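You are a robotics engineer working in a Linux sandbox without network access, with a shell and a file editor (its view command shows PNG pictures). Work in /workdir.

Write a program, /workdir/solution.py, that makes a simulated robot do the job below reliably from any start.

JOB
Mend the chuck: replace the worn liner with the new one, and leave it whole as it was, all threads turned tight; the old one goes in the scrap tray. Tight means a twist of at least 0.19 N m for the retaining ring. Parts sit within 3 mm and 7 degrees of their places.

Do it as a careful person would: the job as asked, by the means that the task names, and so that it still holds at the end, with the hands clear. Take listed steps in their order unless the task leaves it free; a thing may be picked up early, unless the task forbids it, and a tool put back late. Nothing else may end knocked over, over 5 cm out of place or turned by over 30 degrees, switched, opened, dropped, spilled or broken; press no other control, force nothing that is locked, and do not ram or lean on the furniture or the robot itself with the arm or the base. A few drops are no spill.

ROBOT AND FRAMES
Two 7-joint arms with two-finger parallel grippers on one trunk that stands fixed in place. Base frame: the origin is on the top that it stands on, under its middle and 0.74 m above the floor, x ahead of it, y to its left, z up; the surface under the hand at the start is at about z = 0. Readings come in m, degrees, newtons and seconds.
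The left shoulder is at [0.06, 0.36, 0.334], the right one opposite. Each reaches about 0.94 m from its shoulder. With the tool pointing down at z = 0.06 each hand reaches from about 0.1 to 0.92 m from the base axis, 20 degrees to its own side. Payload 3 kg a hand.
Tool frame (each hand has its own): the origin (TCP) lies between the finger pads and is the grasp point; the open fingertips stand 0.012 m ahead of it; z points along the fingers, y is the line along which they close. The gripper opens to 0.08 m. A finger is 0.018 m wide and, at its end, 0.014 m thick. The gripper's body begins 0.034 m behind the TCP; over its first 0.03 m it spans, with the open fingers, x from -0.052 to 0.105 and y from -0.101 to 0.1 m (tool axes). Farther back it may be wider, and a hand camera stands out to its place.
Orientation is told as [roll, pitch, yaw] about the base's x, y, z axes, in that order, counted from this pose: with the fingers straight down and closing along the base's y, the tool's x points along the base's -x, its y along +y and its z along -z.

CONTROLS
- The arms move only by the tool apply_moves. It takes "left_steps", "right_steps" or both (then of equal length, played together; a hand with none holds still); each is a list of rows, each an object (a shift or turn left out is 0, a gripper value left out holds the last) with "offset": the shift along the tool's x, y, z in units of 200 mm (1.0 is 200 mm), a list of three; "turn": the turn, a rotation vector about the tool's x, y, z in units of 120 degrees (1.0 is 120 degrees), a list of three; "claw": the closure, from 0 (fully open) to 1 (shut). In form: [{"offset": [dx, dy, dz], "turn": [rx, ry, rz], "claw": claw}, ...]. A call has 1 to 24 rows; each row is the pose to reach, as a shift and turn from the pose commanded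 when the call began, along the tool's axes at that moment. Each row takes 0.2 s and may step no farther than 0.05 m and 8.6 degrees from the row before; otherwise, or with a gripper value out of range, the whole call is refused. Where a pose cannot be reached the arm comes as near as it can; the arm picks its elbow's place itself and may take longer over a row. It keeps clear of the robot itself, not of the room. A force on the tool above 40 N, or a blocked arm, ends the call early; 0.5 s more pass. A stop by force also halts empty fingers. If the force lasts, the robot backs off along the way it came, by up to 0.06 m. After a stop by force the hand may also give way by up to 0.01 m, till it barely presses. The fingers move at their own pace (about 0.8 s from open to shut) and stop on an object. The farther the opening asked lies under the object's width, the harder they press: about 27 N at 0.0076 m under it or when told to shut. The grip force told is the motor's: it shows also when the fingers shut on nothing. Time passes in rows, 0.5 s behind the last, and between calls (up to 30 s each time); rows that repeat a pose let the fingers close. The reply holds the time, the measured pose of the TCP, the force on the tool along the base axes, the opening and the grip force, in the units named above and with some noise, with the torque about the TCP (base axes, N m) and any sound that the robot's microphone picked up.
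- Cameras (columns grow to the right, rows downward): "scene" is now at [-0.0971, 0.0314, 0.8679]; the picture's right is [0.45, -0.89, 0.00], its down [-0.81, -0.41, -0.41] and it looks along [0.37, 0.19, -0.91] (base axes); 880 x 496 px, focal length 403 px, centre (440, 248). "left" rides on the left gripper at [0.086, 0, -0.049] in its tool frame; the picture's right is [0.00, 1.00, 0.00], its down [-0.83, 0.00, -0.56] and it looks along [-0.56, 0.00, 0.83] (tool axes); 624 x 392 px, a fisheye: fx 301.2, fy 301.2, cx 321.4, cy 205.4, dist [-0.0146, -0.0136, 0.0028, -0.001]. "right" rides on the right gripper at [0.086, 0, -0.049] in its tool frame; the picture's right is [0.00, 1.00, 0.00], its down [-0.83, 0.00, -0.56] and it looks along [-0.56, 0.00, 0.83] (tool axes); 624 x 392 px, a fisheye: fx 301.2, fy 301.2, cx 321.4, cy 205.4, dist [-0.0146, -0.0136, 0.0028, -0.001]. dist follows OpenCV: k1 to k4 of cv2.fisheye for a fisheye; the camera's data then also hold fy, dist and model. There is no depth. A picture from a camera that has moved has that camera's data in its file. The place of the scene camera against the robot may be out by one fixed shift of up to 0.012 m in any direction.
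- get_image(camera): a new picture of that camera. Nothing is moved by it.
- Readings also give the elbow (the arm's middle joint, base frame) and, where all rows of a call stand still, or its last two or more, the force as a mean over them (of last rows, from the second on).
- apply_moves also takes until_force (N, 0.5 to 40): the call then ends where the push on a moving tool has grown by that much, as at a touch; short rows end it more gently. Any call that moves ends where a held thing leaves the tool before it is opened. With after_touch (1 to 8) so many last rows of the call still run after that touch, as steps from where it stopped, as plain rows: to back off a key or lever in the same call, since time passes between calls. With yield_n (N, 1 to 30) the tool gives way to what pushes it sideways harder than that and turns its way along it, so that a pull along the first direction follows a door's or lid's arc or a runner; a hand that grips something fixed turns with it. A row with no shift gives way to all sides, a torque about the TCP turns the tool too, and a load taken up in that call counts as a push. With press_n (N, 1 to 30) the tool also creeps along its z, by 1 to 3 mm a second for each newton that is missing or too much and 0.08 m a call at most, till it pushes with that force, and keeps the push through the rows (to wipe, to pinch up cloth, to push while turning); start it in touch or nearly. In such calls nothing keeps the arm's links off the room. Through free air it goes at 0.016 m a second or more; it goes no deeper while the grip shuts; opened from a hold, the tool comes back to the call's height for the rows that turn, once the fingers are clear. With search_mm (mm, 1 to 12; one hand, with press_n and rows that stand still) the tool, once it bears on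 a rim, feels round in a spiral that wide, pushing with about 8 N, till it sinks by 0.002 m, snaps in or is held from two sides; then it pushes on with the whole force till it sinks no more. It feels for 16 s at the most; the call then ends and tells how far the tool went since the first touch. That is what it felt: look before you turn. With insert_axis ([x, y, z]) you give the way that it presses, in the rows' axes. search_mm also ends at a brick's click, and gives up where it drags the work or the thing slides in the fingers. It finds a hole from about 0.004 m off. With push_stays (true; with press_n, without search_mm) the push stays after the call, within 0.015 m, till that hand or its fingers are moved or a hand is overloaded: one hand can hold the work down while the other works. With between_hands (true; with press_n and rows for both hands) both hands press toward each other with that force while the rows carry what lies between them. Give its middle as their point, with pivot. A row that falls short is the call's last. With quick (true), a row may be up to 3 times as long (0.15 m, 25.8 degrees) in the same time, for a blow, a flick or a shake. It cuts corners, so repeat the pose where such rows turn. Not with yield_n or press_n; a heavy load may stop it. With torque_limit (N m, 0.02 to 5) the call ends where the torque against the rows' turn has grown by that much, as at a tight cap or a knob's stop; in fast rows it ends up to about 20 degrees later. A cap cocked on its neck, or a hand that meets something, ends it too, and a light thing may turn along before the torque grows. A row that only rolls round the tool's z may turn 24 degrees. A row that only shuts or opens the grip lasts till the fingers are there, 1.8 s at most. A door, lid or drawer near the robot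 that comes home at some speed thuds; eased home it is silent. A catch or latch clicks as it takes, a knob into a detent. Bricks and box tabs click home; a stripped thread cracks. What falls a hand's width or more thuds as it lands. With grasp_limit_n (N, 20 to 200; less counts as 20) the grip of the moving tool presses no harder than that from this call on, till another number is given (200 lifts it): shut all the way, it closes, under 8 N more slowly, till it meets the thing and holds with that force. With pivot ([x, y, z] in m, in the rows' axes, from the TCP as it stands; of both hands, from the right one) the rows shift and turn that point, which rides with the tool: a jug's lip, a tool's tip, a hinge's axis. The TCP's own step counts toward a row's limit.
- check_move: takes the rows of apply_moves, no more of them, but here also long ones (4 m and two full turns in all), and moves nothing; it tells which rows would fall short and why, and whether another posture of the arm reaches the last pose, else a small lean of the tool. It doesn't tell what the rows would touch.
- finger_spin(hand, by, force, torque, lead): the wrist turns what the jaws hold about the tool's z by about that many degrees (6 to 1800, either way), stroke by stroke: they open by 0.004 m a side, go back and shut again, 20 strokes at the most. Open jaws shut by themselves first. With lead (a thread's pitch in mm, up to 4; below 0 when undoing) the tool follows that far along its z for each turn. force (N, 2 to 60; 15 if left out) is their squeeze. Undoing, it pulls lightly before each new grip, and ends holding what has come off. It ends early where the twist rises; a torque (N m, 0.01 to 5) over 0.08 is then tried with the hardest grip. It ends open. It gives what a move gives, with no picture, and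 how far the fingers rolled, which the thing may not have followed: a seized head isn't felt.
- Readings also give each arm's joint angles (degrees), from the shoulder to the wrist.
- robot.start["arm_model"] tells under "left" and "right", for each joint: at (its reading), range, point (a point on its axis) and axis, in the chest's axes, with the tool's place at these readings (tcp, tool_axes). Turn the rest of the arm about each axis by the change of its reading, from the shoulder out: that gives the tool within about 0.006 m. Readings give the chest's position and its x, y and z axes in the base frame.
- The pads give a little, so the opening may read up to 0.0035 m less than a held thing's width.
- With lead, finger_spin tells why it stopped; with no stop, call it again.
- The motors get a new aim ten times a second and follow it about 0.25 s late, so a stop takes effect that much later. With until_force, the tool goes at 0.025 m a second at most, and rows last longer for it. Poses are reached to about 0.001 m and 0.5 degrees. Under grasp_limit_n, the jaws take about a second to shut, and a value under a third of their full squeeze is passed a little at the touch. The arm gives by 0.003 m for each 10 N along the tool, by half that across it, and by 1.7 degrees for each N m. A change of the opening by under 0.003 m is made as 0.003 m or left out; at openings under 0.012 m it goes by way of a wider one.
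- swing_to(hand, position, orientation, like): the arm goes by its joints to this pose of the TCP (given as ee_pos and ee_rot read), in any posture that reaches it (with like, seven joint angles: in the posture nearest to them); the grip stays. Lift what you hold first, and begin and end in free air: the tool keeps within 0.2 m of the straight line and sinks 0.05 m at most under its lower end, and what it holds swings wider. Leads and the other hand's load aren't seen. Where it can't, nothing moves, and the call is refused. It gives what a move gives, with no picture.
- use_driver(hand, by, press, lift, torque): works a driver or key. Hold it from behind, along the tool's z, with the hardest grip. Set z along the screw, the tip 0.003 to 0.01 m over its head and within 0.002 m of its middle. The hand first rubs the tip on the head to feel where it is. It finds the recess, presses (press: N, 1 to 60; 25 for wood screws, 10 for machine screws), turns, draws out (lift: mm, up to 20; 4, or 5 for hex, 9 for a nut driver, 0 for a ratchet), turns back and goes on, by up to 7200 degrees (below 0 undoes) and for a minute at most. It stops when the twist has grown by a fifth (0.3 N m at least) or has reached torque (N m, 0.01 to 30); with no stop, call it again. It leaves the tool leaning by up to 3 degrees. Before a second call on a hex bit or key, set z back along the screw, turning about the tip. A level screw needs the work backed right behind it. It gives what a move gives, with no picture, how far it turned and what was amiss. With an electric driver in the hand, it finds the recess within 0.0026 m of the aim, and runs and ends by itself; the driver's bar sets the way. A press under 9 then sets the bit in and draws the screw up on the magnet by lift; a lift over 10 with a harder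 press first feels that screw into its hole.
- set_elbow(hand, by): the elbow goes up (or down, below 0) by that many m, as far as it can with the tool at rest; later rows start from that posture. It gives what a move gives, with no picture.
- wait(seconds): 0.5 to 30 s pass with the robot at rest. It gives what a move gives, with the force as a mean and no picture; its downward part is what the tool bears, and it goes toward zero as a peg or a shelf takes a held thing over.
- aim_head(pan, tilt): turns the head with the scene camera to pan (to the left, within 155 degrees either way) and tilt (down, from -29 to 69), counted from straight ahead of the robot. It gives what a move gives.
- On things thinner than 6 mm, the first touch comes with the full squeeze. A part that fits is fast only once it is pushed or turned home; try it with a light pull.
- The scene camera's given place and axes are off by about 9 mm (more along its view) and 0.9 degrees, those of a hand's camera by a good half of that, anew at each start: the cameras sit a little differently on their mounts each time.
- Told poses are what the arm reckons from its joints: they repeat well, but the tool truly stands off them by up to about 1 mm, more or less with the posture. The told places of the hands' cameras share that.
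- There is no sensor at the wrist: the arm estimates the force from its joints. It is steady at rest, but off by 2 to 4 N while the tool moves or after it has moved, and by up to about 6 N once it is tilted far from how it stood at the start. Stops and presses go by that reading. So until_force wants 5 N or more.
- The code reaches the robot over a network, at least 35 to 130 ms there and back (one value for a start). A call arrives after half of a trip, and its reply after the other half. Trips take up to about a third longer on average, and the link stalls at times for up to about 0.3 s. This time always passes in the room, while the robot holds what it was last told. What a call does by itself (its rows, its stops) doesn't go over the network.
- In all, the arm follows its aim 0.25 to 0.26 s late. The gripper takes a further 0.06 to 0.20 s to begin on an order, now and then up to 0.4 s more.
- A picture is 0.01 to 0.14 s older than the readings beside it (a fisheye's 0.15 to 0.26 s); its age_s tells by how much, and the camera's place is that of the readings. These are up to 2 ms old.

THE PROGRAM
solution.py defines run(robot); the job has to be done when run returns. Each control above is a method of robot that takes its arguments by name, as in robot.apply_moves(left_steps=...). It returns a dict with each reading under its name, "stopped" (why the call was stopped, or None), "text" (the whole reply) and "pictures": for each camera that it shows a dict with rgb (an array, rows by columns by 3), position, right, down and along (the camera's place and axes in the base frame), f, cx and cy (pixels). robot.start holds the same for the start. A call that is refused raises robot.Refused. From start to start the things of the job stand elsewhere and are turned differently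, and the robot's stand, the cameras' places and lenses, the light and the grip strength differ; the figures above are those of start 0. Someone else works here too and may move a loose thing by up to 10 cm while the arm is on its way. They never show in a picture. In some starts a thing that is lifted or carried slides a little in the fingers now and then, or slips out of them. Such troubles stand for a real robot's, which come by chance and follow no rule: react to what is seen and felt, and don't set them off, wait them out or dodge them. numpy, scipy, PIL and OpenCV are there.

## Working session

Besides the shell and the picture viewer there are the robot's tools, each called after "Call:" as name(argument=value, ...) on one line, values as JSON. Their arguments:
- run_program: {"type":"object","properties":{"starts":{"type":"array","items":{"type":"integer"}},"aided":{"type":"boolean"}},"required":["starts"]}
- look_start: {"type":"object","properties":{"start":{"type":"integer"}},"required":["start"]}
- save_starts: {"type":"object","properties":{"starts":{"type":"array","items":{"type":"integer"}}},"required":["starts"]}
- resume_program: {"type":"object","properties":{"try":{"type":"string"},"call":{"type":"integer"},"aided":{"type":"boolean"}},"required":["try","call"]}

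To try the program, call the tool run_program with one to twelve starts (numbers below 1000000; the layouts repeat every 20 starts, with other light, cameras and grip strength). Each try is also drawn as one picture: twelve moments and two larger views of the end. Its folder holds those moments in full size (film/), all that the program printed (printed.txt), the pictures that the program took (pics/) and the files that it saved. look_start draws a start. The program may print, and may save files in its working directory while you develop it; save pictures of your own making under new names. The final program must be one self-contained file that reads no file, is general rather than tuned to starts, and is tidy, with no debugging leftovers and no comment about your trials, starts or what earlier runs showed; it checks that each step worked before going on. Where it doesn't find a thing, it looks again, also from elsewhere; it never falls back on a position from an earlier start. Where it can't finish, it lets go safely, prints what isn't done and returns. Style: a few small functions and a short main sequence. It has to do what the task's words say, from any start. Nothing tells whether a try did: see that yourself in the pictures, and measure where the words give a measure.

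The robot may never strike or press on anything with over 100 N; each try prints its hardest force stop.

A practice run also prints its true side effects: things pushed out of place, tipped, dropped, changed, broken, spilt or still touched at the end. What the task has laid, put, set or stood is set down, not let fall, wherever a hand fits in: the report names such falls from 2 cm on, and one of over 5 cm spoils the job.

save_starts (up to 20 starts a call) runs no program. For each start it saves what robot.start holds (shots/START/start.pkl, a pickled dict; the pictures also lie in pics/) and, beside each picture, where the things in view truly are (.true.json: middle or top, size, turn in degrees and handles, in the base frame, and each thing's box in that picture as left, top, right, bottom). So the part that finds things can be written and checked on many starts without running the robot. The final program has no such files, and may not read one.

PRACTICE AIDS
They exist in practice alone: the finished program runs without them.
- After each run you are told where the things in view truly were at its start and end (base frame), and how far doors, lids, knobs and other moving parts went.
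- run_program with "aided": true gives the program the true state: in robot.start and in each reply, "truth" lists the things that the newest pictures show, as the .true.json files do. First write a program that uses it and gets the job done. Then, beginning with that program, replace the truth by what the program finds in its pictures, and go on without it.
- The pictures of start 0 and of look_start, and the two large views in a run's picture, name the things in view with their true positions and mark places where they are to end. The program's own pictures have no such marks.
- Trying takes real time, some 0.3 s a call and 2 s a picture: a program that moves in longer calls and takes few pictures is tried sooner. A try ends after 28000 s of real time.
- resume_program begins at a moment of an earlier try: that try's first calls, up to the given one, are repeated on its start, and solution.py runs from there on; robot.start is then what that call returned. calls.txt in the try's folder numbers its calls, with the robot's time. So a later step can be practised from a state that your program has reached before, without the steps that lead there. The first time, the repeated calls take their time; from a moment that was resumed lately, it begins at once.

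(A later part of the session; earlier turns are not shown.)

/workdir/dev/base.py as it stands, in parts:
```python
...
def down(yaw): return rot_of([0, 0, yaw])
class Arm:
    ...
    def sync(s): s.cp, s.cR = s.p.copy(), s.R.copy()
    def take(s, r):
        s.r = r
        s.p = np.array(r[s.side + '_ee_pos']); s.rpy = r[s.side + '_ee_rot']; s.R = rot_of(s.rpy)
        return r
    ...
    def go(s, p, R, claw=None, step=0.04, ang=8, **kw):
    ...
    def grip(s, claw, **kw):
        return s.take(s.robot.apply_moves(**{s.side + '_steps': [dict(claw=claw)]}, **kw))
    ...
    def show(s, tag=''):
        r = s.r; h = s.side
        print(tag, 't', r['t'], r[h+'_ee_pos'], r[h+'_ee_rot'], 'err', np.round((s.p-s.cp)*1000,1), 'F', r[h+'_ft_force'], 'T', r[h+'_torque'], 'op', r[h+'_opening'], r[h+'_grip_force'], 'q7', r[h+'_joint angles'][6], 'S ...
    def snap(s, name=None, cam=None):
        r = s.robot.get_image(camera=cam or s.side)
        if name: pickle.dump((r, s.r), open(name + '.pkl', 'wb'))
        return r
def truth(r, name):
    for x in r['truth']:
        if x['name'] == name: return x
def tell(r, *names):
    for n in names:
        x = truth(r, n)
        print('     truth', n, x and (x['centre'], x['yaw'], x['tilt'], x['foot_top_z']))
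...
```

View /workdir/view/a.png

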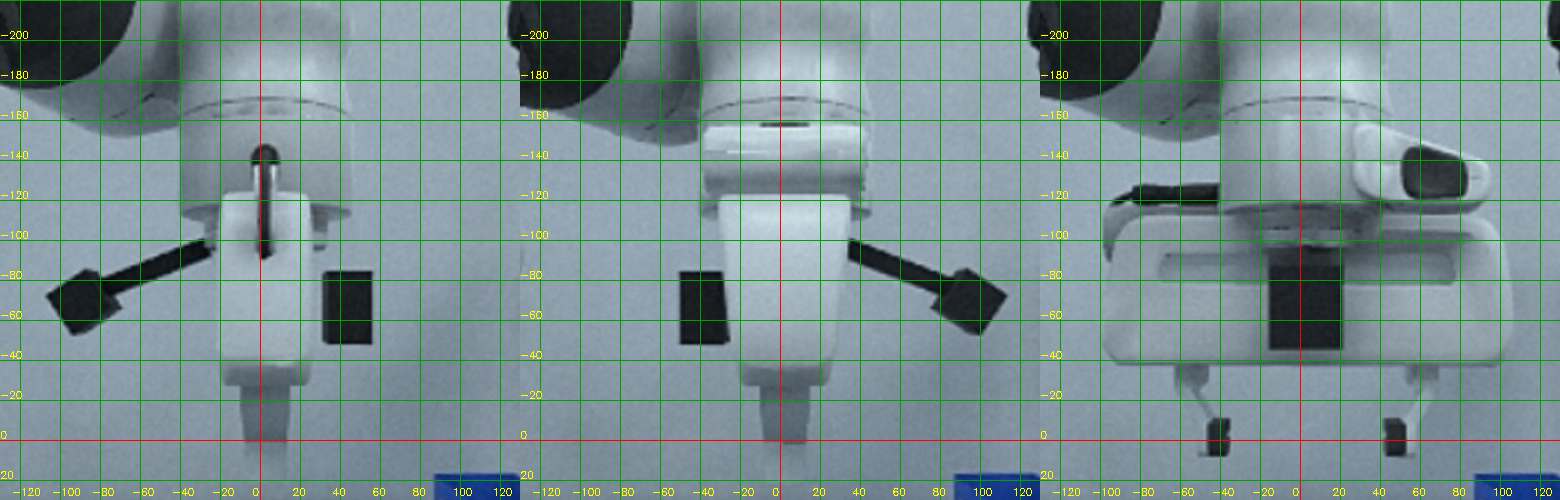

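```bash
cd /workdir
grep -n . runs/005_start0/calls.txt | tail -12; cat > dev/e9.py <<'EOF'
def run(robot):
    a = Arm(robot, 'right')
    c = np.array([0.33, 0.06, 0])
    x = truth(a.snap(), 'new liner'); off = np.array(x['centre']) - a.p; print(off)
    for dx, dy, yaw in [(0,0,0),(1.5,0,0),(-1.5,0,0),(0,1.5,0),(0,-1.5,0),(0,0,4),(0,0,-7),(0,3,0),(3,0,0),(-3,0,0),(0,0,10),(0,5,0),(2,2,4)]:
        p = c + [dx/1000 - off[0], dy/1000 - off[1], 0.108]
        a.go(p, down(yaw)); a.go(a.cp + (p - a.p), down(yaw))
        a.go([a.cp[0], a.cp[1], 0.085], down(yaw), step=0.003, until_force=8); a.show(str((dx, dy, yaw)))
        tell(a.snap(), 'new liner')
        a.go([a.cp[0], a.cp[1], 0.108], down(yaw), step=0.005)
EOF
sed -i "s/r\['stopped'\] or '')/(r['stopped'] or '')[:70])/" dev/base.py
cat dev/base.py dev/e9.py > solution.py
```

```text
61:61 198.7 s apply_moves
62:62 198.8 s get_image
63:63 200.2 s apply_moves
64:64 200.3 s get_image
65:65 201.5 s apply_moves
66:66 201.6 s get_image
67:67 203.9 s apply_moves
68:68 204.0 s get_image
69:69 204.8 s apply_moves
70:70 204.9 s get_image
71:71 207.8 s apply_moves
72:72 207.9 s get_image
```

Call:
resume_program(try="runs/005_start0", call=69, aided=true)

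```text
start 0: the program ran to its end; ended at 251 s after 66 calls; force stops 0; side effects: cc liner is still touched; picture: runs/011_start0/film.png
truly, at the start (base frame, m): new liner middle [0.175, 0.049, 0.013], turned 94.0 degrees; retaining ring middle [0.33, 0.06, 0.077], turned -90.0 degrees; worn liner middle [0.33, 0.06, 0.073], turned -90.0 degrees; scrap tray top [0.304, 0.319, 0.004], turned -53.0 degrees; leaflet middle [0.555, 0.04, 0.133], turned -97.0 degrees; waiting bin middle [0.64, 0.61, 0.038], turned -87.0 degrees; scrap tray middle [0.304, 0.319, 0.014], turned -53.0 degrees
truly, at the end (base frame, m): new liner middle [0.333, 0.061, 0.088], turned 34.0 degrees; retaining ring middle [0.3, -0.12, 0.015], turned -93.0 degrees; worn liner middle [0.303, 0.319, 0.017], turned -90.0 degrees; scrap tray top [0.304, 0.319, 0.004], turned -53.0 degrees; leaflet middle [0.555, 0.04, 0.133], turned -97.0 degrees; scrap tray middle [0.304, 0.319, 0.014], turned -53.0 degrees; waiting bin middle [0.64, 0.61, 0.038], turned -87.0 degrees
 -0.2, 0.1] err [0. 0. 0.] F [-1.7, 4.0, -3.0] T [-0.08, -0.13, 0.0] op 0.0229 26.3 q7 65.4 STOP stopped in row 4 (right hand): the force on the tool changed by as muc
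     truth new liner ([0.33, 0.059, 0.084], 30.0, 1, [0.07, 0.097])
(0, 0, 4) t 223.5 [0.3296, 0.0595, 0.1055] [-0.1, -0.3, 3.8] err [0. 0. 0.] F [-0.9, -0.4, 2.2] T [0.04, -0.22, 0.07] op 0.023 27.5 q7 62.0 STOP stopped in row 3 (right hand): the force on the tool changed by as muc
     truth new liner ([0.331, 0.06, 0.086], 34.0, 1, [0.072, 0.099])
(0, 0, -7) t 227.4 [0.3291, 0.0585, 0.1062] [-0.2, 0.1, -6.6] err [0. 0. 0.] F [-2.2, 1.4, 4.2] T [-0.17, -0.31, 0.12] op 0.023 26.9 q7 70.9 STOP stopped in row 4 (right hand): the force on the tool changed by as muc
     truth new liner ([0.33, 0.059, 0.086], 23.0, 0, [0.073, 0.099])
(0, 3, 0) t 231.1 [0.3292, 0.0625, 0.1057] [0.2, 0.1, -0.2] err [0. 0. 0.] F [-0.5, 0.0, 2.2] T [-0.09, -0.27, 0.1] op 0.023 26.9 q7 65.2 STOP stopped in row 3 (right hand): the force on the tool changed by as muc
     truth new liner ([0.33, 0.063, 0.086], 30.0, 0, [0.073, 0.099])
(3, 0, 0) t 234.9 [0.3331, 0.0582, 0.1064] [-0.1, 0.0, 0.1] err [0. 0. 0.] F [0.5, -0.8, 0.5] T [0.03, 0.06, -0.02] op 0.023 26.8 q7 64.5 STOP stopped in row 3 (right hand): the force on the tool changed by as muc
     truth new liner ([0.334, 0.058, 0.087], 30.0, 0, [0.074, 0.1])
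(-3, 0, 0) t 238.6 [0.327, 0.0599, 0.1062] [-0.1, 0.0, 0.1] err [0. 0. 0.] F [-0.7, -0.1, 2.2] T [-0.03, -0.29, 0.05] op 0.023 27.1 q7 65.2 STOP stopped in row 3 (right hand): the force on the tool changed by as muc
     truth new liner ([0.328, 0.06, 0.086], 30.0, 0, [0.073, 0.1])
(0, 0, 10) t 242.6 [0.3291, 0.06, 0.106] [-0.1, -0.1, 9.7] err [0. 0. 0.] F [-2.9, 0.1, 3.5] T [-0.04, -0.39, 0.08] op 0.023 27.1 q7 56.2 STOP stopped in row 4 (right hand): the force on the tool changed by as muc
     truth new liner ([0.33, 0.06, 0.086], 40.0, 1, [0.073, 0.1])
(0, 5, 0) t 246.3 [0.3301, 0.0639, 0.1065] [0.3, 0.0, 0.5] err [0. 0. 0.] F [-0.6, 0.0, 1.2] T [-0.01, -0.22, 0.05] op 0.023 26.7 q7 64.5 STOP stopped in row 3 (right hand): the force on the tool changed by as muc
     truth new liner ([0.331, 0.064, 0.087], 30.0, 1, [0.073, 0.1])
(2, 2, 4) t 250.1 [0.3318, 0.0606, 0.1065] [-0.1, 0.2, 3.8] err [0. 0. 0.] F [-1.3, -0.3, 1.9] T [-0.01, -0.2, 0.02] op 0.023 26.3 q7 61.0 STOP stopped in row 3 (right hand): the force on the tool changed by as muc
     truth new liner ([0.333, 0.061, 0.087], 34.0, 1, [0.073, 0.1])
```

```bash
cd /workdir; cut -c1-150 runs/011_start0/printed.txt | head -20
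```

```text
[ 0.0005  0.0008 -0.0199]
(0, 0, 0) t 203.7 [0.3289, 0.0593, 0.1043] [-0.3, -0.1, -0.3] err [0. 0. 0.] F [-1.4, 0.7, 0.7] T [-0.13, -0.21, -0.03] op 0.023 27.1 q7 65.8 STOP sto
     truth new liner ([0.33, 0.059, 0.085], 29.0, 0, [0.071, 0.098])
(1.5, 0, 0) t 207.3 [0.3308, 0.0595, 0.1058] [0.2, 0.1, 0.2] err [0. 0. 0.] F [-1.5, 0.2, 1.3] T [0.02, -0.2, 0.06] op 0.023 27.3 q7 64.4 STOP stopped
     truth new liner ([0.331, 0.06, 0.086], 30.0, 1, [0.073, 0.099])
(-1.5, 0, 0) t 211.8 [0.3289, 0.0593, 0.0926] [-0.2, -0.1, 0.2] err [0. 0. 0.] F [-0.9, 0.5, 1.6] T [-0.15, -0.32, 0.2] op 0.023 27.4 q7 66.3 STOP sto
     truth new liner ([0.33, 0.059, 0.073], 30.0, 0, [0.06, 0.086])
(0, 1.5, 0) t 216.0 [0.3298, 0.0613, 0.1055] [0.1, 0.4, -0.4] err [0. 0. 0.] F [0.0, 1.3, 1.1] T [-0.22, -0.05, 0.02] op 0.023 27.0 q7 65.0 STOP stopp
     truth new liner ([0.331, 0.062, 0.086], 29.0, 0, [0.073, 0.099])
(0, -1.5, 0) t 219.8 [0.3288, 0.0587, 0.1034] [0.1, -0.2, 0.1] err [0. 0. 0.] F [-1.7, 4.0, -3.0] T [-0.08, -0.13, 0.0] op 0.0229 26.3 q7 65.4 STOP st
     truth new liner ([0.33, 0.059, 0.084], 30.0, 1, [0.07, 0.097])
(0, 0, 4) t 223.5 [0.3296, 0.0595, 0.1055] [-0.1, -0.3, 3.8] err [0. 0. 0.] F [-0.9, -0.4, 2.2] T [0.04, -0.22, 0.07] op 0.023 27.5 q7 62.0 STOP stopp
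     truth new liner ([0.331, 0.06, 0.086], 34.0, 1, [0.072, 0.099])
(0, 0, -7) t 227.4 [0.3291, 0.0585, 0.1062] [-0.2, 0.1, -6.6] err [0. 0. 0.] F [-2.2, 1.4, 4.2] T [-0.17, -0.31, 0.12] op 0.023 26.9 q7 70.9 STOP stop
     truth new liner ([0.33, 0.059, 0.086], 23.0, 0, [0.073, 0.099])
(0, 3, 0) t 231.1 [0.3292, 0.0625, 0.1057] [0.2, 0.1, -0.2] err [0. 0. 0.] F [-0.5, 0.0, 2.2] T [-0.09, -0.27, 0.1] op 0.023 26.9 q7 65.2 STOP stopped
     truth new liner ([0.33, 0.063, 0.086], 30.0, 0, [0.073, 0.099])
(3, 0, 0) t 234.9 [0.3331, 0.0582, 0.1064] [-0.1, 0.0, 0.1] err [0. 0. 0.] F [0.5, -0.8, 0.5] T [0.03, 0.06, -0.02] op 0.023 26.8 q7 64.5 STOP stopped
     truth new liner ([0.334, 0.058, 0.087], 30.0, 0, [0.074, 0.1])
(-3, 0, 0) t 238.6 [0.327, 0.0599, 0.1062] [-0.1, 0.0, 0.1] err [0. 0. 0.] F [-0.7, -0.1, 2.2] T [-0.03, -0.29, 0.05] op 0.023 27.1 q7 65.2 STOP stopp
```

```bash
cd /workdir; cat > dev/e9.py <<'EOF'
def run(robot):
    a = Arm(robot, 'right')
    c = np.array([0.33, 0.06, 0])
    for mode in ('force', 'search', 'yield', 'wiggle'):
      for dx, dy, yaw in [(1,0,0),(0,1.5,0),(0,0,3),(-1.5,-1,-2),(2.5,0,0),(0,0,6)]:
        x = truth(a.snap(), 'new liner'); off = np.array(x['centre']) - a.p
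        z0 = 0.091 - off[2]
        p = c + [dx/1000 - off[0], dy/1000 - off[1], z0]
        a.go(p, down(yaw)); a.go(a.cp + (p - a.p), down(yaw))
        t0 = a.r['t']
        a.go([a.cp[0], a.cp[1], z0 - 0.024], down(yaw), step=0.003, until_force=18 if mode == 'force' else 6)
        z1 = a.p[2] + off[2]
        if mode == 'search':
            a.take(robot.apply_moves(right_steps=[{}] * 3, press_n=10, search_mm=3)); a.sync()
        if mode == 'yield':
            a.take(robot.apply_moves(right_steps=[{}] * 12, press_n=10, yield_n=2)); a.sync()
        if mode == 'wiggle':
            rows = [dict(offset=[0.0012*np.cos(k*np.pi/3)/0.2, 0.0012*np.sin(k*np.pi/3)/0.2, 0], turn=[0, 0, 4*np.sin(k*np.pi/4.5)/120]) for k in range(1, 18)] + [{}]
            a.take(robot.apply_moves(right_steps=rows, press_n=8)); a.sync()
        x = truth(a.snap(), 'new liner')
        print(mode, (dx, dy, yaw), 'dt %.1f' % (a.r['t'] - t0), 'z1 %.4f' % z1, x['centre'], x['yaw'], x['tilt'], a.p, a.rpy, a.r['right_ft_force'], 'off', np.round(off * 1000, 1))
        if mode == 'search': print([l for l in a.r['text'].split('\n') if not l.startswith(('left', 'right', 'chest', 'head', 't:'))])
        a.go([a.cp[0], a.cp[1], z0], a.cR, step=0.005)
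EOF
cat dev/base.py dev/e9.py > solution.py
```

```text
(no output)
```

Call:
resume_program(try="runs/005_start0", call=69, aided=true)

```text
start 0: the program ran to its end; ended at 472 s after 162 calls; force stops 4, the hardest at 40 N; side effects: none; picture: runs/012_start0/film.png
truly, at the start (base frame, m): new liner middle [0.175, 0.049, 0.013], turned 94.0 degrees; retaining ring middle [0.33, 0.06, 0.077], turned -90.0 degrees; worn liner middle [0.33, 0.06, 0.073], turned -90.0 degrees; scrap tray top [0.304, 0.319, 0.004], turned -53.0 degrees; leaflet middle [0.555, 0.04, 0.133], turned -97.0 degrees; waiting bin middle [0.64, 0.61, 0.038], turned -87.0 degrees; scrap tray middle [0.304, 0.319, 0.014], turned -53.0 degrees
truly, at the end (base frame, m): new liner middle [0.33, 0.06, 0.073], turned 30.0 degrees; retaining ring middle [0.3, -0.12, 0.015], turned -93.0 degrees; worn liner middle [0.303, 0.319, 0.017], turned -90.0 degrees; scrap tray top [0.304, 0.319, 0.004], turned -53.0 degrees; leaflet middle [0.555, 0.04, 0.133], turned -97.0 degrees; waiting bin middle [0.64, 0.61, 0.038], turned -87.0 degrees; scrap tray middle [0.304, 0.319, 0.014], turned -53.0 degrees
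-1.9, -0.9, 5.4] off [ 19.8  -5.  -80.3]
['the right tool went since the first touch: [-0.0043, -0.0008, -0.0026]', 'stops so far: 3, the hardest at 40 N', 'stopped in row 3 (right hand): the force on the tool passed its limit at 40 N (the readings are from after the stop); the commanded pose is now the measured one']
search (0, 0, 6) dt 23.0 z1 0.0656 [0.33, 0.06, 0.071] 29.0 0 [0.3062 0.0681 0.0943] [-0.8, -0.5, 3.0] [-1.3, -1.3, 5.4] off [ 21.   -4.7 -97.2]
['the right tool went since the first touch: [-0.0032, 0.0031, -0.0027]', 'stops so far: 4, the hardest at 40 N', 'stopped in row 3 (right hand): the force on the tool passed its limit at 40 N (the readings are from after the stop); the commanded pose is now the measured one']
yield (1, 0, 0) dt 5.4 z1 0.0663 [0.33, 0.06, 0.073] 30.0 0 [0.3066 0.0675 0.1502] [0.0, 0.0, -0.1] [-1.3, 0.6, 3.2] off [  24.1   -7.3 -114.7]
yield (0, 1.5, 0) dt 5.4 z1 0.0672 [0.33, 0.06, 0.073] 30.0 0 [0.3059 0.0698 0.1782] [-0.1, 0.4, -0.1] [-1.4, -0.4, 2.6] off [  24.1   -7.6 -133.3]
yield (0, 0, 3) dt 5.2 z1 0.0676 [0.33, 0.06, 0.073] 30.0 0 [0.306  0.0694 0.1967] [0.1, -0.1, 3.0] [1.6, 0.7, 1.5] off [  24.5   -9.4 -151.8]
yield (-1.5, -1, -2) dt 5.2 z1 0.0668 [0.33, 0.06, 0.073] 30.0 0 [0.305  0.0696 0.2083] [-1.4, 1.5, -1.4] [-1.3, 1.0, 1.0] off [  24.    -9.6 -170. ]
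yield (2.5, 0, 0) dt 5.2 z1 0.0669 [0.33, 0.06, 0.073] 30.0 0 [0.3082 0.07   0.2313] [0.0, 1.2, -0.5] [-1.2, -0.1, 1.6] off [  25.8   -9.2 -188.3]
yield (0, 0, 6) dt 5.4 z1 0.0672 [0.33, 0.06, 0.073] 30.0 0 [0.3083 0.0694 0.2425] [-1.5, -0.3, 6.8] [-1.5, 0.5, 1.2] off [  21.8   -9.9 -205.5]
wiggle (1, 0, 0) dt 6.4 z1 0.0665 [0.33, 0.06, 0.073] 30.0 0 [0.3088 0.069  0.2633] [-0.4, 0.0, 0.3] [-0.5, 1.3, 1.3] off [  21.9   -9.1 -223.6]
wiggle (0, 1.5, 0) dt 6.6 z1 0.0666 [0.33, 0.06, 0.073] 30.0 0 [0.3093 0.0703 0.2743] [0.2, -0.2, -0.1] [-1.7, 1.2, 1.0] off [  21.    -8.6 -241.7]
wiggle (0, 0, 3) dt 6.6 z1 0.0667 [0.33, 0.06, 0.073] 30.0 0 [0.3094 0.0704 0.2968] [0.0, 0.2, 2.9] [-0.6, 1.2, 0.5] off [  20.8  -10.2 -259.8]
wiggle (-1.5, -1, -2) dt 6.6 z1 0.0676 [0.33, 0.06, 0.073] 30.0 0 [0.3076 0.0699 0.3153] [0.0, 0.0, -1.8] [-0.7, 1.0, 1.1] off [  21.1  -10.6 -278.2]
wiggle (2.5, 0, 0) dt 6.3 z1 0.0667 [0.33, 0.06, 0.073] 30.0 0 [0.3097 0.0695 0.3298] [0.0, 0.1, -0.1] [-1.2, -0.5, 1.8] off [  23.    -9.6 -296.2]
wiggle (0, 0, 6) dt 6.5 z1 0.0673 [0.33, 0.06, 0.073] 30.0 0 [0.3088 0.0693 0.3547] [0.1, -0.1, 6.3] [-1.5, 0.4, 0.7] off [  20.8   -9.2 -314.4]
```

```bash
cd /workdir; cut -c1-250 runs/012_start0/printed.txt | head -19
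```

```text
force (1, 0, 0) dt 2.0 z1 0.0834 [0.331, 0.06, 0.084] 30.0 7 [0.3292 0.0602 0.1033] [-0.3, -0.2, -0.3] [-1.3, -1.1, 4.9] off [  0.5   0.8 -19.9]
force (0, 1.5, 0) dt 1.9 z1 0.0839 [0.33, 0.062, 0.084] 30.0 8 [0.3277 0.0623 0.1031] [0.1, -0.2, 0.1] [-1.9, -0.4, 2.6] off [  2.2  -0.2 -19.2]
force (0, 0, 3) dt 1.9 z1 0.0830 [0.33, 0.06, 0.084] 33.0 8 [0.3278 0.0601 0.1024] [-0.2, -0.1, 2.7] [-2.2, 0.5, 2.7] off [  2.1  -0.1 -19.4]
force (-1.5, -1, -2) dt 2.3 z1 0.0783 [0.329, 0.06, 0.078] 29.0 8 [0.327  0.06   0.0967] [0.4, 0.3, -1.1] [1.5, 2.0, -0.2] off [  2.3   0.1 -18.4]
force (2.5, 0, 0) dt 1.7 z1 0.0841 [0.332, 0.06, 0.085] 29.0 9 [0.3298 0.0605 0.1034] [-0.5, 0.1, -0.6] [-1.0, 0.3, 1.6] off [  2.2   0.2 -19.3]
force (0, 0, 6) dt 1.8 z1 0.0839 [0.331, 0.06, 0.084] 36.0 10 [0.3281 0.0601 0.1026] [0.2, -0.3, 6.0] [-1.1, 0.9, 1.2] off [  2.1  -0.4 -18.7]
search (1, 0, 0) dt 10.1 z1 0.0837 [0.329, 0.06, 0.078] 30.0 9 [0.3265 0.0596 0.0968] [0.4, -1.1, 0.3] [-0.7, -0.1, 2.0] off [  2.2   0.7 -18.9]
['the right tool went since the first touch: [-0.0022, -0.0001, -0.0055]', 'stopped in row 3 (right hand): it sank and bears again, or is held from two sides; the commanded pose is now the measured one']
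search (0, 1.5, 0) dt 19.7 z1 0.0755 [0.33, 0.06, 0.07] 30.0 0 [0.3212 0.0646 0.092 ] [0.1, 0.3, -0.8] [-1.8, -2.4, 12.2] off [  2.5  -1.7 -30.1]
['the right tool went since the first touch: [-0.0065, 0.0007, -0.0048]']
search (0, 0, 3) dt 10.9 z1 0.0646 [0.33, 0.06, 0.071] 30.0 0 [0.3161 0.0647 0.0946] [-0.3, -0.1, 3.7] [-3.5, -0.2, 5.9] off [  8.8  -3.9 -45.8]
['the right tool went since the first touch: [-0.005, 0.0005, -0.0021]', 'stops so far: 1, the hardest at 40 N', 'stopped in row 3 (right hand): the force on the tool passed its limit at 40 N (the readings are from after the stop); the commanded pose
search (-1.5, -1, -2) dt 13.1 z1 0.0662 [0.33, 0.06, 0.071] 30.0 0 [0.3103 0.0653 0.0941] [-0.2, -0.2, -1.4] [-0.9, 0.8, 6.5] off [ 13.8  -4.1 -62.9]
['the right tool went since the first touch: [-0.0042, 0.0017, -0.0022]', 'stops so far: 2, the hardest at 40 N', 'stopped in row 3 (right hand): the force on the tool passed its limit at 40 N (the readings are from after the stop); the commanded pos
search (2.5, 0, 0) dt 13.6 z1 0.0654 [0.33, 0.06, 0.071] 31.0 0 [0.3091 0.0649 0.0946] [-0.2, 0.0, -0.6] [-1.9, -0.9, 5.4] off [ 19.8  -5.  -80.3]
['the right tool went since the first touch: [-0.0043, -0.0008, -0.0026]', 'stops so far: 3, the hardest at 40 N', 'stopped in row 3 (right hand): the force on the tool passed its limit at 40 N (the readings are from after the stop); the commanded po
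search (0, 0, 6) dt 23.0 z1 0.0656 [0.33, 0.06, 0.071] 29.0 0 [0.3062 0.0681 0.0943] [-0.8, -0.5, 3.0] [-1.3, -1.3, 5.4] off [ 21.   -4.7 -97.2]
['the right tool went since the first touch: [-0.0032, 0.0031, -0.0027]', 'stops so far: 4, the hardest at 40 N', 'stopped in row 3 (right hand): the force on the tool passed its limit at 40 N (the readings are from after the stop); the commanded pos
yield (1, 0, 0) dt 5.4 z1 0.0663 [0.33, 0.06, 0.073] 30.0 0 [0.3066 0.0675 0.1502] [0.0, 0.0, -0.1] [-1.3, 0.6, 3.2] off [  24.1   -7.3 -114.7]
```

```bash
cd /workdir
cat > dev/e9.py <<'EOF'
def settle(a, p, R):
    a.go(p, R, step=0.01)
    for k in range(4):
        e = p - a.p
        if np.abs(e).max() < 0.00016: break
        a.go(a.cp + e, R)
    return k
def run(robot):
    a = Arm(robot, 'right')
    c = np.array([0.3298, 0.0598, 0])
    def seat():
        x = truth(a.snap(), 'new liner')
        if x['centre'][2] > 0.075:
            a.go([a.cp[0], a.cp[1], 0.107], down(0)); settle(a, c + [0, 0, 0.1055], down(0))
            a.go([a.cp[0], a.cp[1], 0.088], down(0), step=0.002, until_force=5)
        a.grip(0.45); x = truth(a.snap(), 'new liner')
        settle(a, c + [0, 0, 0.0885], down(0)); a.grip(1)
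        a.go([a.cp[0], a.cp[1], 0.107], down(0), step=0.004)
        return x
    settle(a, c + [-0.0005, -0.0003, 0.108], down(0))
    a.go([a.cp[0], a.cp[1], 0.088], down(0), step=0.002, until_force=5); a.show('first')
    print(seat())
    for dx, dy in [(0,0),(.4,0),(.8,0),(-.4,0),(-.8,0),(-1.2,0),(0,.4),(0,.8),(0,-.4),(0,-.8),(0,-1.2)]:
        k = settle(a, c + [dx/1000, dy/1000, 0.1045], down(0)); p0 = a.p
        a.go([a.cp[0], a.cp[1], 0.096], down(0), step=0.001, until_force=5)
        x = truth(a.snap(), 'new liner')
        print((dx, dy), k, np.round((p0 - c) * 1000, 1), np.round((a.p - c) * 1000, 1), a.rpy, 'STOP' if a.r['stopped'] else 'in', x['centre'], x['yaw'], x['tilt'], a.r['right_ft_force'])
        a.go([a.cp[0], a.cp[1], 0.107], down(0), step=0.004)
    for mode in ('spiral', 'release'):
      for dx, dy, yaw in [(1.2,0,0),(0,1.5,0),(0,0,4),(-1.5,-1,-3),(2,0,0)]:
        settle(a, c + [dx/1000, dy/1000, 0.1045], down(yaw))
        a.go([a.cp[0], a.cp[1], 0.096], down(yaw), step=0.001, until_force=5); z1 = a.p[2]
        if mode == 'spiral':
            rows = [dict(offset=[0.0022*k/23*np.cos(k*np.pi/3.5)/0.2, 0.0022*k/23*np.sin(k*np.pi/3.5)/0.2, 0.0012/0.2], turn=[0, 0, 4*k/23*np.sin(k*np.pi/2.5)/120]) for k in range(1, 24)]
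            a.take(robot.apply_moves(right_steps=rows + [dict(offset=[0,0,0.0012/0.2])])); a.sync(); z2 = a.p[2]
            a.go([a.cp[0], a.cp[1], 0.088], a.cR, step=0.001, until_force=6)
        else:
            a.grip(0.5); z2 = 0
            robot.wait(seconds=0.5)
        x = truth(a.snap(), 'new liner')
        print(mode, (dx, dy, yaw), z1, z2, a.p, x['centre'], x['yaw'], x['tilt'])
        if mode == 'release' and x['centre'][2] > 0.075: a.grip(1)
        x = seat()
        if x['centre'][2] > 0.075: print('lost', x); return
EOF
cat dev/base.py dev/e9.py > solution.py
```

```text
(no output)
```

Call:
resume_program(try="runs/005_start0", call=69, aided=true)

```text
start 0: the program ran to its end; ended at 365 s after 163 calls; force stops 0; side effects: cc liner is still touched; picture: runs/013_start0/film.png
truly, at the start (base frame, m): new liner middle [0.175, 0.049, 0.013], turned 94.0 degrees; retaining ring middle [0.33, 0.06, 0.077], turned -90.0 degrees; worn liner middle [0.33, 0.06, 0.073], turned -90.0 degrees; scrap tray top [0.304, 0.319, 0.004], turned -53.0 degrees; leaflet middle [0.555, 0.04, 0.133], turned -97.0 degrees; waiting bin middle [0.64, 0.61, 0.038], turned -87.0 degrees; scrap tray middle [0.304, 0.319, 0.014], turned -53.0 degrees
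truly, at the end (base frame, m): new liner middle [0.328, 0.061, 0.097], turned 31.0 degrees; retaining ring middle [0.3, -0.12, 0.015], turned -93.0 degrees; worn liner middle [0.303, 0.319, 0.017], turned -90.0 degrees; scrap tray top [0.304, 0.319, 0.004], turned -53.0 degrees; leaflet middle [0.555, 0.04, 0.133], turned -97.0 degrees; scrap tray middle [0.304, 0.319, 0.014], turned -53.0 degrees; waiting bin middle [0.64, 0.61, 0.038], turned -87.0 degrees
first t 207.3 [0.3289, 0.0599, 0.0928] [-0.3, -0.1, -0.3] err [0. 0. 0.] F [-1.1, -0.4, 3.3] T [-0.05, -0.25, 0.16] op 0.023 26.9 q7 66.8 STOP stopped in row 10 (right hand): the force on the tool changed by as mu
{'name': 'new liner', 'centre': [0.33, 0.06, 0.073], 'size': [0.034, 0.039, 0.026], 'yaw': 29.0, 'tilt': 0, 'foot_top_z': [0.06, 0.086]}
(0, 0) 3 [-7.000e-01  1.000e-01  1.051e+02] [ -0.2   0.5 100.3] [0.2, 0.0, 0.2] STOP [0.33, 0.061, 0.085] 29.0 1 [0.8, 0.7, -0.4]
(0.4, 0) 3 [  1.6  -0.3 104. ] [  0.9   0.5 101.4] [0.2, 0.1, 0.2] STOP [0.331, 0.061, 0.086] 29.0 1 [-1.9, 0.7, 3.1]
(0.8, 0) 0 [  0.9   0.  104.5] [  1.1  -0.4 101.1] [-0.3, -0.1, -0.3] STOP [0.331, 0.06, 0.086] 29.0 1 [-2.1, 0.8, 1.2]
(-0.4, 0) 3 [  0.   -0.2 104.3] [-0.3 -0.2 96.3] [0.2, 0.1, 0.2] in [0.329, 0.06, 0.081] 29.0 1 [-1.0, -0.2, 1.2]
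(-0.8, 0) 3 [ -0.8   0.4 104.3] [-0.1  0.4 99.7] [0.2, 0.0, 0.2] STOP [0.33, 0.061, 0.081] 29.0 0 [-1.9, 0.3, 1.0]
(-1.2, 0) 3 [-1.600e+00 -1.000e-01  1.045e+02] [ -0.8   0.  104. ] [-0.3, 0.1, -0.3] STOP [0.329, 0.06, 0.086] 29.0 0 [-0.3, 0.1, 2.0]
(0, 0.4) 3 [  0.2   0.9 104.5] [ 0.   0.6 95.5] [0.0, 0.2, 0.1] in [0.33, 0.061, 0.077] 29.0 0 [-0.2, -0.2, 1.8]
(0, 0.8) 3 [-1.000e-01  4.000e-01  1.046e+02] [ 0.2  0.7 96. ] [0.0, 0.2, 0.1] in [0.33, 0.061, 0.078] 29.0 0 [-1.4, 0.0, 0.8]
(0, -0.4) 3 [ -0.4  -1.1 105.1] [ 0.  -0.3 96.1] [0.0, 0.2, 0.1] in [0.33, 0.06, 0.078] 29.0 0 [-1.0, 0.4, 0.9]
(0, -0.8) 2 [  0.   -0.7 104.4] [ 0.2 -0.8 95.6] [0.0, 0.2, 0.0] in [0.33, 0.059, 0.077] 29.0 0 [-2.6, 1.5, 0.6]
(0, -1.2) 3 [  0.3  -1.3 104.4] [ 0.3 -0.9 95.6] [0.0, 0.2, 0.1] in [0.33, 0.059, 0.077] 29.0 0 [-0.3, 0.3, 1.6]
spiral (1.2, 0, 0) 0.1037 0.1021 [0.3304 0.0598 0.0915] [0.33, 0.06, 0.073] 29.0 0
spiral (0, 1.5, 0) 0.1015 0.0997 [0.3299 0.0609 0.0994] [0.33, 0.061, 0.084] 29.0 0
spiral (0, 0, 4) 0.1003 0.0987 [0.3291 0.0606 0.0986] [0.329, 0.061, 0.084] 33.0 1
lost {'name': 'new liner', 'centre': [0.329, 0.06, 0.079], 'size': [0.034, 0.039, 0.026], 'yaw': 30.0, 'tilt': 11, 'foot_top_z': [0.062, 0.097]}
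```

```bash
cd /workdir; cut -c1-250 runs/013_start0/printed.txt | head -8
```

```text
first t 207.3 [0.3289, 0.0599, 0.0928] [-0.3, -0.1, -0.3] err [0. 0. 0.] F [-1.1, -0.4, 3.3] T [-0.05, -0.25, 0.16] op 0.023 26.9 q7 66.8 STOP stopped in row 10 (right hand): the force on the tool changed by as mu
{'name': 'new liner', 'centre': [0.33, 0.06, 0.073], 'size': [0.034, 0.039, 0.026], 'yaw': 29.0, 'tilt': 0, 'foot_top_z': [0.06, 0.086]}
(0, 0) 3 [-7.000e-01  1.000e-01  1.051e+02] [ -0.2   0.5 100.3] [0.2, 0.0, 0.2] STOP [0.33, 0.061, 0.085] 29.0 1 [0.8, 0.7, -0.4]
(0.4, 0) 3 [  1.6  -0.3 104. ] [  0.9   0.5 101.4] [0.2, 0.1, 0.2] STOP [0.331, 0.061, 0.086] 29.0 1 [-1.9, 0.7, 3.1]
(0.8, 0) 0 [  0.9   0.  104.5] [  1.1  -0.4 101.1] [-0.3, -0.1, -0.3] STOP [0.331, 0.06, 0.086] 29.0 1 [-2.1, 0.8, 1.2]
(-0.4, 0) 3 [  0.   -0.2 104.3] [-0.3 -0.2 96.3] [0.2, 0.1, 0.2] in [0.329, 0.06, 0.081] 29.0 1 [-1.0, -0.2, 1.2]
(-0.8, 0) 3 [ -0.8   0.4 104.3] [-0.1  0.4 99.7] [0.2, 0.0, 0.2] STOP [0.33, 0.061, 0.081] 29.0 0 [-1.9, 0.3, 1.0]
(-1.2, 0) 3 [-1.600e+00 -1.000e-01  1.045e+02] [ -0.8   0.  104. ] [-0.3, 0.1, -0.3] STOP [0.329, 0.06, 0.086] 29.0 0 [-0.3, 0.1, 2.0]
```

```bash
cd /workdir; sed -n 72,86p runs/006_start0/calls.txt; cat > dev/e10.py <<'EOF'
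def run(robot):
    a = Arm(robot, 'right')
    c = np.array([0.33, 0.06, 0])
    rng = np.random.default_rng(0)
    for trial in range(6):
        yaw = [0, 60, 120][trial % 3]
        a.go(c + [rng.normal(0, .01), rng.normal(0, .01), 0.15], down(yaw))
        bias = np.zeros(3); out = []; rb = np.zeros(3)
        for z in (0.135, 0.130, 0.126, 0.122, 0.118, 0.114, 0.110):
            p = c + [0, 0, z]
            a.go(p + bias, Rot.from_rotvec(rb).as_matrix() @ down(yaw), step=0.004)
            e = p - a.p; out.append(np.round(-e * 1000, 1).tolist() + [round(a.rpy[0], 1), round(a.rpy[1], 1), round(a.rpy[2] - yaw, 1)])
            if trial >= 3: bias += 0.7 * e; rb += 0.7 * Rot.from_matrix(down(yaw) @ a.R.T).as_rotvec()
        print(trial, out)
    for dx, dy in [(0,0),(1,0),(-1,0),(0,1),(0,-1),(2,0),(-2,0),(0,2),(0,-2),(3,0),(0,3)]:
        a.go(c + [dx/1000, dy/1000, 0.112], down(60))
        a.go(c + [dx/1000, dy/1000, 0.080], down(60), step=0.003, until_force=6)
        x = truth(a.snap(), 'retaining ring')
        print((dx, dy), np.round((a.p - c) * 1000, 1), x['centre'], x['yaw'], x['tilt'], x['foot_top_z'], a.r['right_ft_force'])
        a.go([a.cp[0], a.cp[1], 0.112], down(60), step=0.005)
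EOF
cat dev/base.py dev/e10.py > solution.py
```

```text
72 207.0 s apply_moves
73 207.8 s apply_moves
74 207.9 s get_image
75 209.5 s apply_moves
76 210.7 s apply_moves
77 212.3 s apply_moves
78 213.5 s apply_moves
79 215.1 s apply_moves
80 220.1 s apply_moves
81 220.2 s get_image
82 221.0 s apply_moves
83 224.3 s apply_moves
84 224.4 s get_image
85 225.6 s apply_moves
86 225.7 s get_image
```

Call:
resume_program(try="runs/006_start0", call=79, aided=true)

```text
start 0: the program ran to its end; ended at 327 s after 92 calls; force stops 0; side effects: cc ring is still touched; picture: runs/014_start0/film.png
truly, at the start (base frame, m): new liner middle [0.175, 0.049, 0.013], turned 94.0 degrees; retaining ring middle [0.33, 0.06, 0.077], turned -90.0 degrees; worn liner middle [0.33, 0.06, 0.073], turned -90.0 degrees; scrap tray top [0.304, 0.319, 0.004], turned -53.0 degrees; leaflet middle [0.555, 0.04, 0.133], turned -97.0 degrees; waiting bin middle [0.64, 0.61, 0.038], turned -87.0 degrees; scrap tray middle [0.304, 0.319, 0.014], turned -53.0 degrees
truly, at the end (base frame, m): new liner middle [0.33, 0.06, 0.073], turned 30.0 degrees; retaining ring middle [0.33, 0.064, 0.109], turned -33.0 degrees; worn liner middle [0.304, 0.319, 0.017], turned -90.0 degrees; scrap tray top [0.304, 0.319, 0.004], turned -53.0 degrees; leaflet middle [0.555, 0.04, 0.133], turned -97.0 degrees; scrap tray middle [0.304, 0.319, 0.014], turned -53.0 degrees; waiting bin middle [0.64, 0.61, 0.038], turned -87.0 degrees
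0 [[0.6, -0.5, -0.4, 0.1, -0.1, -0.2], [0.6, -0.3, -0.5, 0.1, -0.1, -0.2], [0.5, -0.7, -0.5, 0.1, -0.1, -0.2], [0.4, -0.7, -0.4, 0.1, -0.1, -0.1], [0.6, -1.0, -0.4, 0.1, -0.1, -0.2], [0.6, -0.8, -0.4, 0.1, -0.1, -0.2], [0.2, 0.1, -0.5, 0.1, -0.2, -0.2]]
1 [[-0.1, -1.1, -0.4, 0.1, -0.3, 0.1], [0.3, -1.1, -0.7, 0.1, -0.3, 0.2], [0.2, -1.2, -0.8, 0.2, -0.3, 0.1], [0.7, -0.8, -0.5, 0.1, -0.3, 0.1], [1.0, -0.8, -0.4, 0.1, -0.3, 0.1], [0.9, -1.0, -0.2, 0.1, -0.3, 0.1], [0.5, -0.5, -0.7, 0.1, -0.3, 0.1]]
2 [[0.3, -0.8, -0.3, -0.2, -0.2, -0.1], [0.2, -0.9, -1.2, -0.2, -0.2, -0.1], [0.4, -0.8, -0.0, -0.3, -0.2, -0.1], [0.4, -0.9, -0.4, -0.2, -0.2, -0.1], [0.4, -1.0, 0.1, -0.2, -0.2, -0.1], [0.3, -1.0, -0.4, -0.2, -0.2, -0.1], [0.5, -1.3, -0.5, -0.2, -0.2, -0.1]]
3 [[0.5, -1.0, -0.8, 0.3, -0.1, 0.2], [0.2, 0.3, -0.2, -0.2, 0.0, -0.2], [0.1, 0.2, -0.0, -0.1, 0.0, -0.2], [0.2, -0.1, 0.2, -0.1, 0.0, -0.2], [0.1, -0.5, 0.4, 0.2, 0.1, 0.2], [0.1, -0.5, 0.1, 0.2, 0.1, 0.2], [-0.3, 0.8, -0.1, -0.2, -0.1, -0.1]]
4 [[0.6, -0.7, -1.1, 0.1, -0.2, 0.1], [0.5, -0.0, 0.1, 0.1, -0.2, 0.1], [-0.1, -0.2, 0.2, 0.1, -0.2, 0.1], [-0.7, 0.2, 0.1, -0.3, 0.1, -0.4], [0.2, -0.0, -0.3, 0.2, 0.0, 0.0], [0.5, -0.2, 0.1, -0.2, 0.4, 0.0], [0.3, -0.1, -0.4, 0.2, 0.1, 0.0]]
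5 [[0.7, -0.5, -0.2, -0.2, -0.2, 0.1], [0.6, -0.6, -0.5, -0.2, -0.2, 0.1], [-0.8, -0.1, -0.3, 0.4, 0.3, 0.1], [0.5, 0.3, 0.3, -0.2, -0.2, -0.4], [-0.3, -0.2, -0.5, -0.1, 0.3, 0.1], [-0.2, -0.3, 0.5, -0.2, -0.2, 0.1], [0.8, 0.2, 0.1, 0.3, 0.2, 0.1]]
(0, 0) [ 0.9 -0.6 91.5] [0.331, 0.06, 0.088] -33.0 0 [0.074, 0.103] [-1.5, 0.1, -0.2]
(1, 0) [ 0.6 -0.1 91.2] [0.331, 0.061, 0.088] -33.0 0 [0.073, 0.103] [-2.1, 1.0, -0.8]
(-1, 0) [-0.4 -0.7 85.7] [0.33, 0.06, 0.083] -33.0 0 [0.068, 0.097] [-1.1, -0.5, 0.1]
(0, 1) [-0.3  1.8 91.8] [0.33, 0.063, 0.089] -33.0 0 [0.074, 0.103] [-0.7, -0.9, 0.0]
(0, -1) [ 0.2 -0.8 90.1] [0.33, 0.06, 0.087] -33.0 0 [0.073, 0.102] [-1.0, 0.3, -0.9]
(2, 0) [ 1.3  0.2 92. ] [0.332, 0.061, 0.089] -33.0 0 [0.074, 0.103] [-0.7, -0.9, -0.2]
(-2, 0) [-0.1 -0.6 85.6] [0.33, 0.06, 0.083] -33.0 0 [0.068, 0.097] [0.8, -0.4, -1.3]
(0, 2) [-1.3  2.2 91.6] [0.329, 0.063, 0.088] -33.0 0 [0.074, 0.103] [0.0, 0.0, -0.8]
(0, -2) [-0.4 -0.9 85.9] [0.33, 0.06, 0.083] -33.0 0 [0.068, 0.097] [-1.8, 1.4, -1.2]
(3, 0) [  4.   -1.1 102.5] [0.334, 0.06, 0.099] -33.0 1 [0.084, 0.114] [-1.8, 0.2, 0.1]
(0, 3) [ -0.8   3.5 102.5] [0.329, 0.064, 0.099] -33.0 1 [0.084, 0.114] [-2.4, 0.4, 0.0]
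```

```bash
cd /workdir
cat > dev/e10.py <<'EOF'
NAME, Z0, ZIN = 'retaining ring', 0.083, 0.084
def run(robot):
    a = Arm(robot, 'right')
    c = np.array([0.33, 0.06, 0])
    a.go(c + [0, 0, 0.115], down(60))
    for dx, dy, yaw in [(1,0,0),(-1.5,0,0),(0,1.5,0),(0,-1.5,2),(1.5,1.5,0),(-1,1,-2),(2,0,0),(0,1,3),(1,-1,4)]:
        x = truth(a.snap(), NAME); off = np.array(x['centre']) - a.p
        a.go(c + [dx/1000 - off[0], dy/1000 - off[1], 0.112], down(60 + yaw))
        a.go([a.cp[0], a.cp[1], 0.080], down(60 + yaw), step=0.003, until_force=5); t0 = a.r['t']; p0 = a.p
        x0 = truth(a.snap(), NAME)
        a.take(robot.apply_moves(right_steps=[{}] * 2, press_n=6, search_mm=3)); a.sync()
        x = truth(a.snap(), NAME)
        print((dx, dy, yaw), x0['centre'], 'dt %.1f' % (a.r['t'] - t0), np.round((a.p - p0) * 1000, 1), x['centre'], x['yaw'], x['tilt'], a.r['right_ft_force'], (a.r['stopped'] or '')[30:70])
        if x['centre'][2] < ZIN:
            a.grip(0.1 if 'ring' in NAME else 0.45); a.go(c + [0, 0, Z0 + 0.0025], down(60)); a.grip(1)
        a.go([a.cp[0], a.cp[1], 0.115], a.cR, step=0.004)
        x = truth(a.snap(), NAME)
        if x['centre'][2] < 0.085: print('lost', x); return
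EOF
cat dev/base.py dev/e10.py > solution.py
```

```text
(no output)
```

Call:
resume_program(try="runs/006_start0", call=79, aided=true)

```text
start 0: the program ran to its end; ended at 312 s after 67 calls; force stops 1, the hardest at 40 N; side effects: cc ring is still touched; picture: runs/015_start0/film.png
truly, at the start (base frame, m): new liner middle [0.175, 0.049, 0.013], turned 94.0 degrees; retaining ring middle [0.33, 0.06, 0.077], turned -90.0 degrees; worn liner middle [0.33, 0.06, 0.073], turned -90.0 degrees; scrap tray top [0.304, 0.319, 0.004], turned -53.0 degrees; leaflet middle [0.555, 0.04, 0.133], turned -97.0 degrees; waiting bin middle [0.64, 0.61, 0.038], turned -87.0 degrees; scrap tray middle [0.304, 0.319, 0.014], turned -53.0 degrees
truly, at the end (base frame, m): new liner middle [0.33, 0.06, 0.073], turned 31.0 degrees; retaining ring middle [0.33, 0.06, 0.082], turned -39.0 degrees; worn liner middle [0.304, 0.319, 0.017], turned -90.0 degrees; scrap tray top [0.304, 0.319, 0.004], turned -53.0 degrees; leaflet middle [0.555, 0.04, 0.133], turned -97.0 degrees; scrap tray middle [0.304, 0.319, 0.014], turned -53.0 degrees; waiting bin middle [0.64, 0.61, 0.038], turned -87.0 degrees
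(1, 0, 0) [0.331, 0.06, 0.088] dt 17.6 [-1.   0.4 -5.2] [0.33, 0.06, 0.083] -33.0 0 [2.2, 1.2, 3.7] 
(-1.5, 0, 0) [0.327, 0.059, 0.089] dt 4.4 [ 2.2  0.4 -6.2] [0.33, 0.06, 0.083] -33.0 0 [0.9, 0.8, -0.7]  it sank and bears again, or is held fro
(0, 1.5, 0) [0.33, 0.062, 0.088] dt 3.5 [-0.2 -2.1 -5.9] [0.33, 0.06, 0.083] -34.0 0 [-0.2, 0.9, -0.8]  it sank and bears again, or is held fro
(0, -1.5, 2) [0.33, 0.058, 0.089] dt 3.8 [-0.5  1.9 -6.1] [0.33, 0.06, 0.083] -32.0 0 [0.7, 2.5, -1.1]  it sank and bears again, or is held fro
(1.5, 1.5, 0) [0.331, 0.061, 0.088] dt 6.5 [-0.2 -0.7 -5.3] [0.33, 0.06, 0.083] -33.0 0 [0.5, 1.0, -0.4]  it sank and bears again, or is held fro
(-1, 1, -2) [0.33, 0.06, 0.083] dt 5.1 [ 0.  -0.1  0. ] [0.33, 0.06, 0.083] -36.0 0 [-1.5, 1.0, -2.5]  it sank and bears again, or is held fro
lost {'name': 'retaining ring', 'centre': [0.33, 0.06, 0.083], 'size': [0.056, 0.056, 0.029], 'yaw': -39.0, 'tilt': 0, 'foot_top_z': [0.068, 0.097]}
```

```bash
cd /workdir; sed -i "s/^NAME, Z0, ZIN.*/NAME, Z0, ZIN = 'new liner', 0.0855, 0.080/" dev/e10.py; cat dev/base.py dev/e10.py > solution.py
```

```text
(no output)
```

Call:
resume_program(try="runs/005_start0", call=69, aided=true)

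```text
start 0: the program ran to its end; ended at 314 s after 100 calls; force stops 0; side effects: cc liner is still touched; picture: runs/016_start0/film.png
truly, at the start (base frame, m): new liner middle [0.175, 0.049, 0.013], turned 94.0 degrees; retaining ring middle [0.33, 0.06, 0.077], turned -90.0 degrees; worn liner middle [0.33, 0.06, 0.073], turned -90.0 degrees; scrap tray top [0.304, 0.319, 0.004], turned -53.0 degrees; leaflet middle [0.555, 0.04, 0.133], turned -97.0 degrees; waiting bin middle [0.64, 0.61, 0.038], turned -87.0 degrees; scrap tray middle [0.304, 0.319, 0.014], turned -53.0 degrees
truly, at the end (base frame, m): new liner middle [0.33, 0.06, 0.1], turned 90.0 degrees; retaining ring middle [0.3, -0.12, 0.015], turned -93.0 degrees; worn liner middle [0.303, 0.319, 0.017], turned -90.0 degrees; scrap tray top [0.304, 0.319, 0.004], turned -53.0 degrees; leaflet middle [0.555, 0.04, 0.133], turned -97.0 degrees; scrap tray middle [0.304, 0.319, 0.014], turned -53.0 degrees; waiting bin middle [0.64, 0.61, 0.038], turned -87.0 degrees
(1, 0, 0) [0.331, 0.06, 0.085] dt 3.3 [ -0.7  -0.4 -12.4] [0.33, 0.06, 0.073] 90.0 0 [-0.7, 1.1, 2.0]  it sank and bears again, or is held fro
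(-1.5, 0, 0) [0.329, 0.06, 0.085] dt 4.3 [  1.1   0.  -11.7] [0.33, 0.06, 0.073] 88.0 1 [-1.4, 0.6, 1.1]  it sank and bears again, or is held fro
(0, 1.5, 0) [0.33, 0.062, 0.087] dt 4.7 [ -0.9  -1.8 -13.6] [0.329, 0.06, 0.073] 89.0 0 [-1.3, -0.2, 1.8]  it sank and bears again, or is held fro
(0, -1.5, 2) [0.331, 0.059, 0.086] dt 3.3 [  0.5   1.3 -13.1] [0.331, 0.06, 0.073] 92.0 0 [-1.7, 1.1, 2.9]  it sank and bears again, or is held fro
(1.5, 1.5, 0) [0.331, 0.061, 0.086] dt 4.1 [ -0.4  -1.6 -13. ] [0.33, 0.06, 0.073] 90.0 0 [-1.3, 1.2, 2.4]  it sank and bears again, or is held fro
(-1, 1, -2) [0.329, 0.061, 0.086] dt 3.6 [  0.4  -0.7 -12.6] [0.329, 0.061, 0.073] 88.0 1 [-1.2, 1.0, 3.0]  it sank and bears again, or is held fro
(2, 0, 0) [0.331, 0.06, 0.086] dt 5.3 [ -0.7  -0.1 -12.7] [0.331, 0.06, 0.073] 90.0 0 [-1.5, 0.6, 2.5]  it sank and bears again, or is held fro
(0, 1, 3) [0.33, 0.061, 0.086] dt 4.6 [  0.6  -0.7 -12.9] [0.33, 0.06, 0.073] 92.0 0 [0.1, 1.1, 4.4]  it sank and bears again, or is held fro
(1, -1, 4) [0.331, 0.06, 0.085] dt 5.2 [ -0.2   0.3 -12.2] [0.331, 0.06, 0.073] 92.0 0 [-1.4, 0.8, 3.2]  it sank and bears again, or is held fro
```

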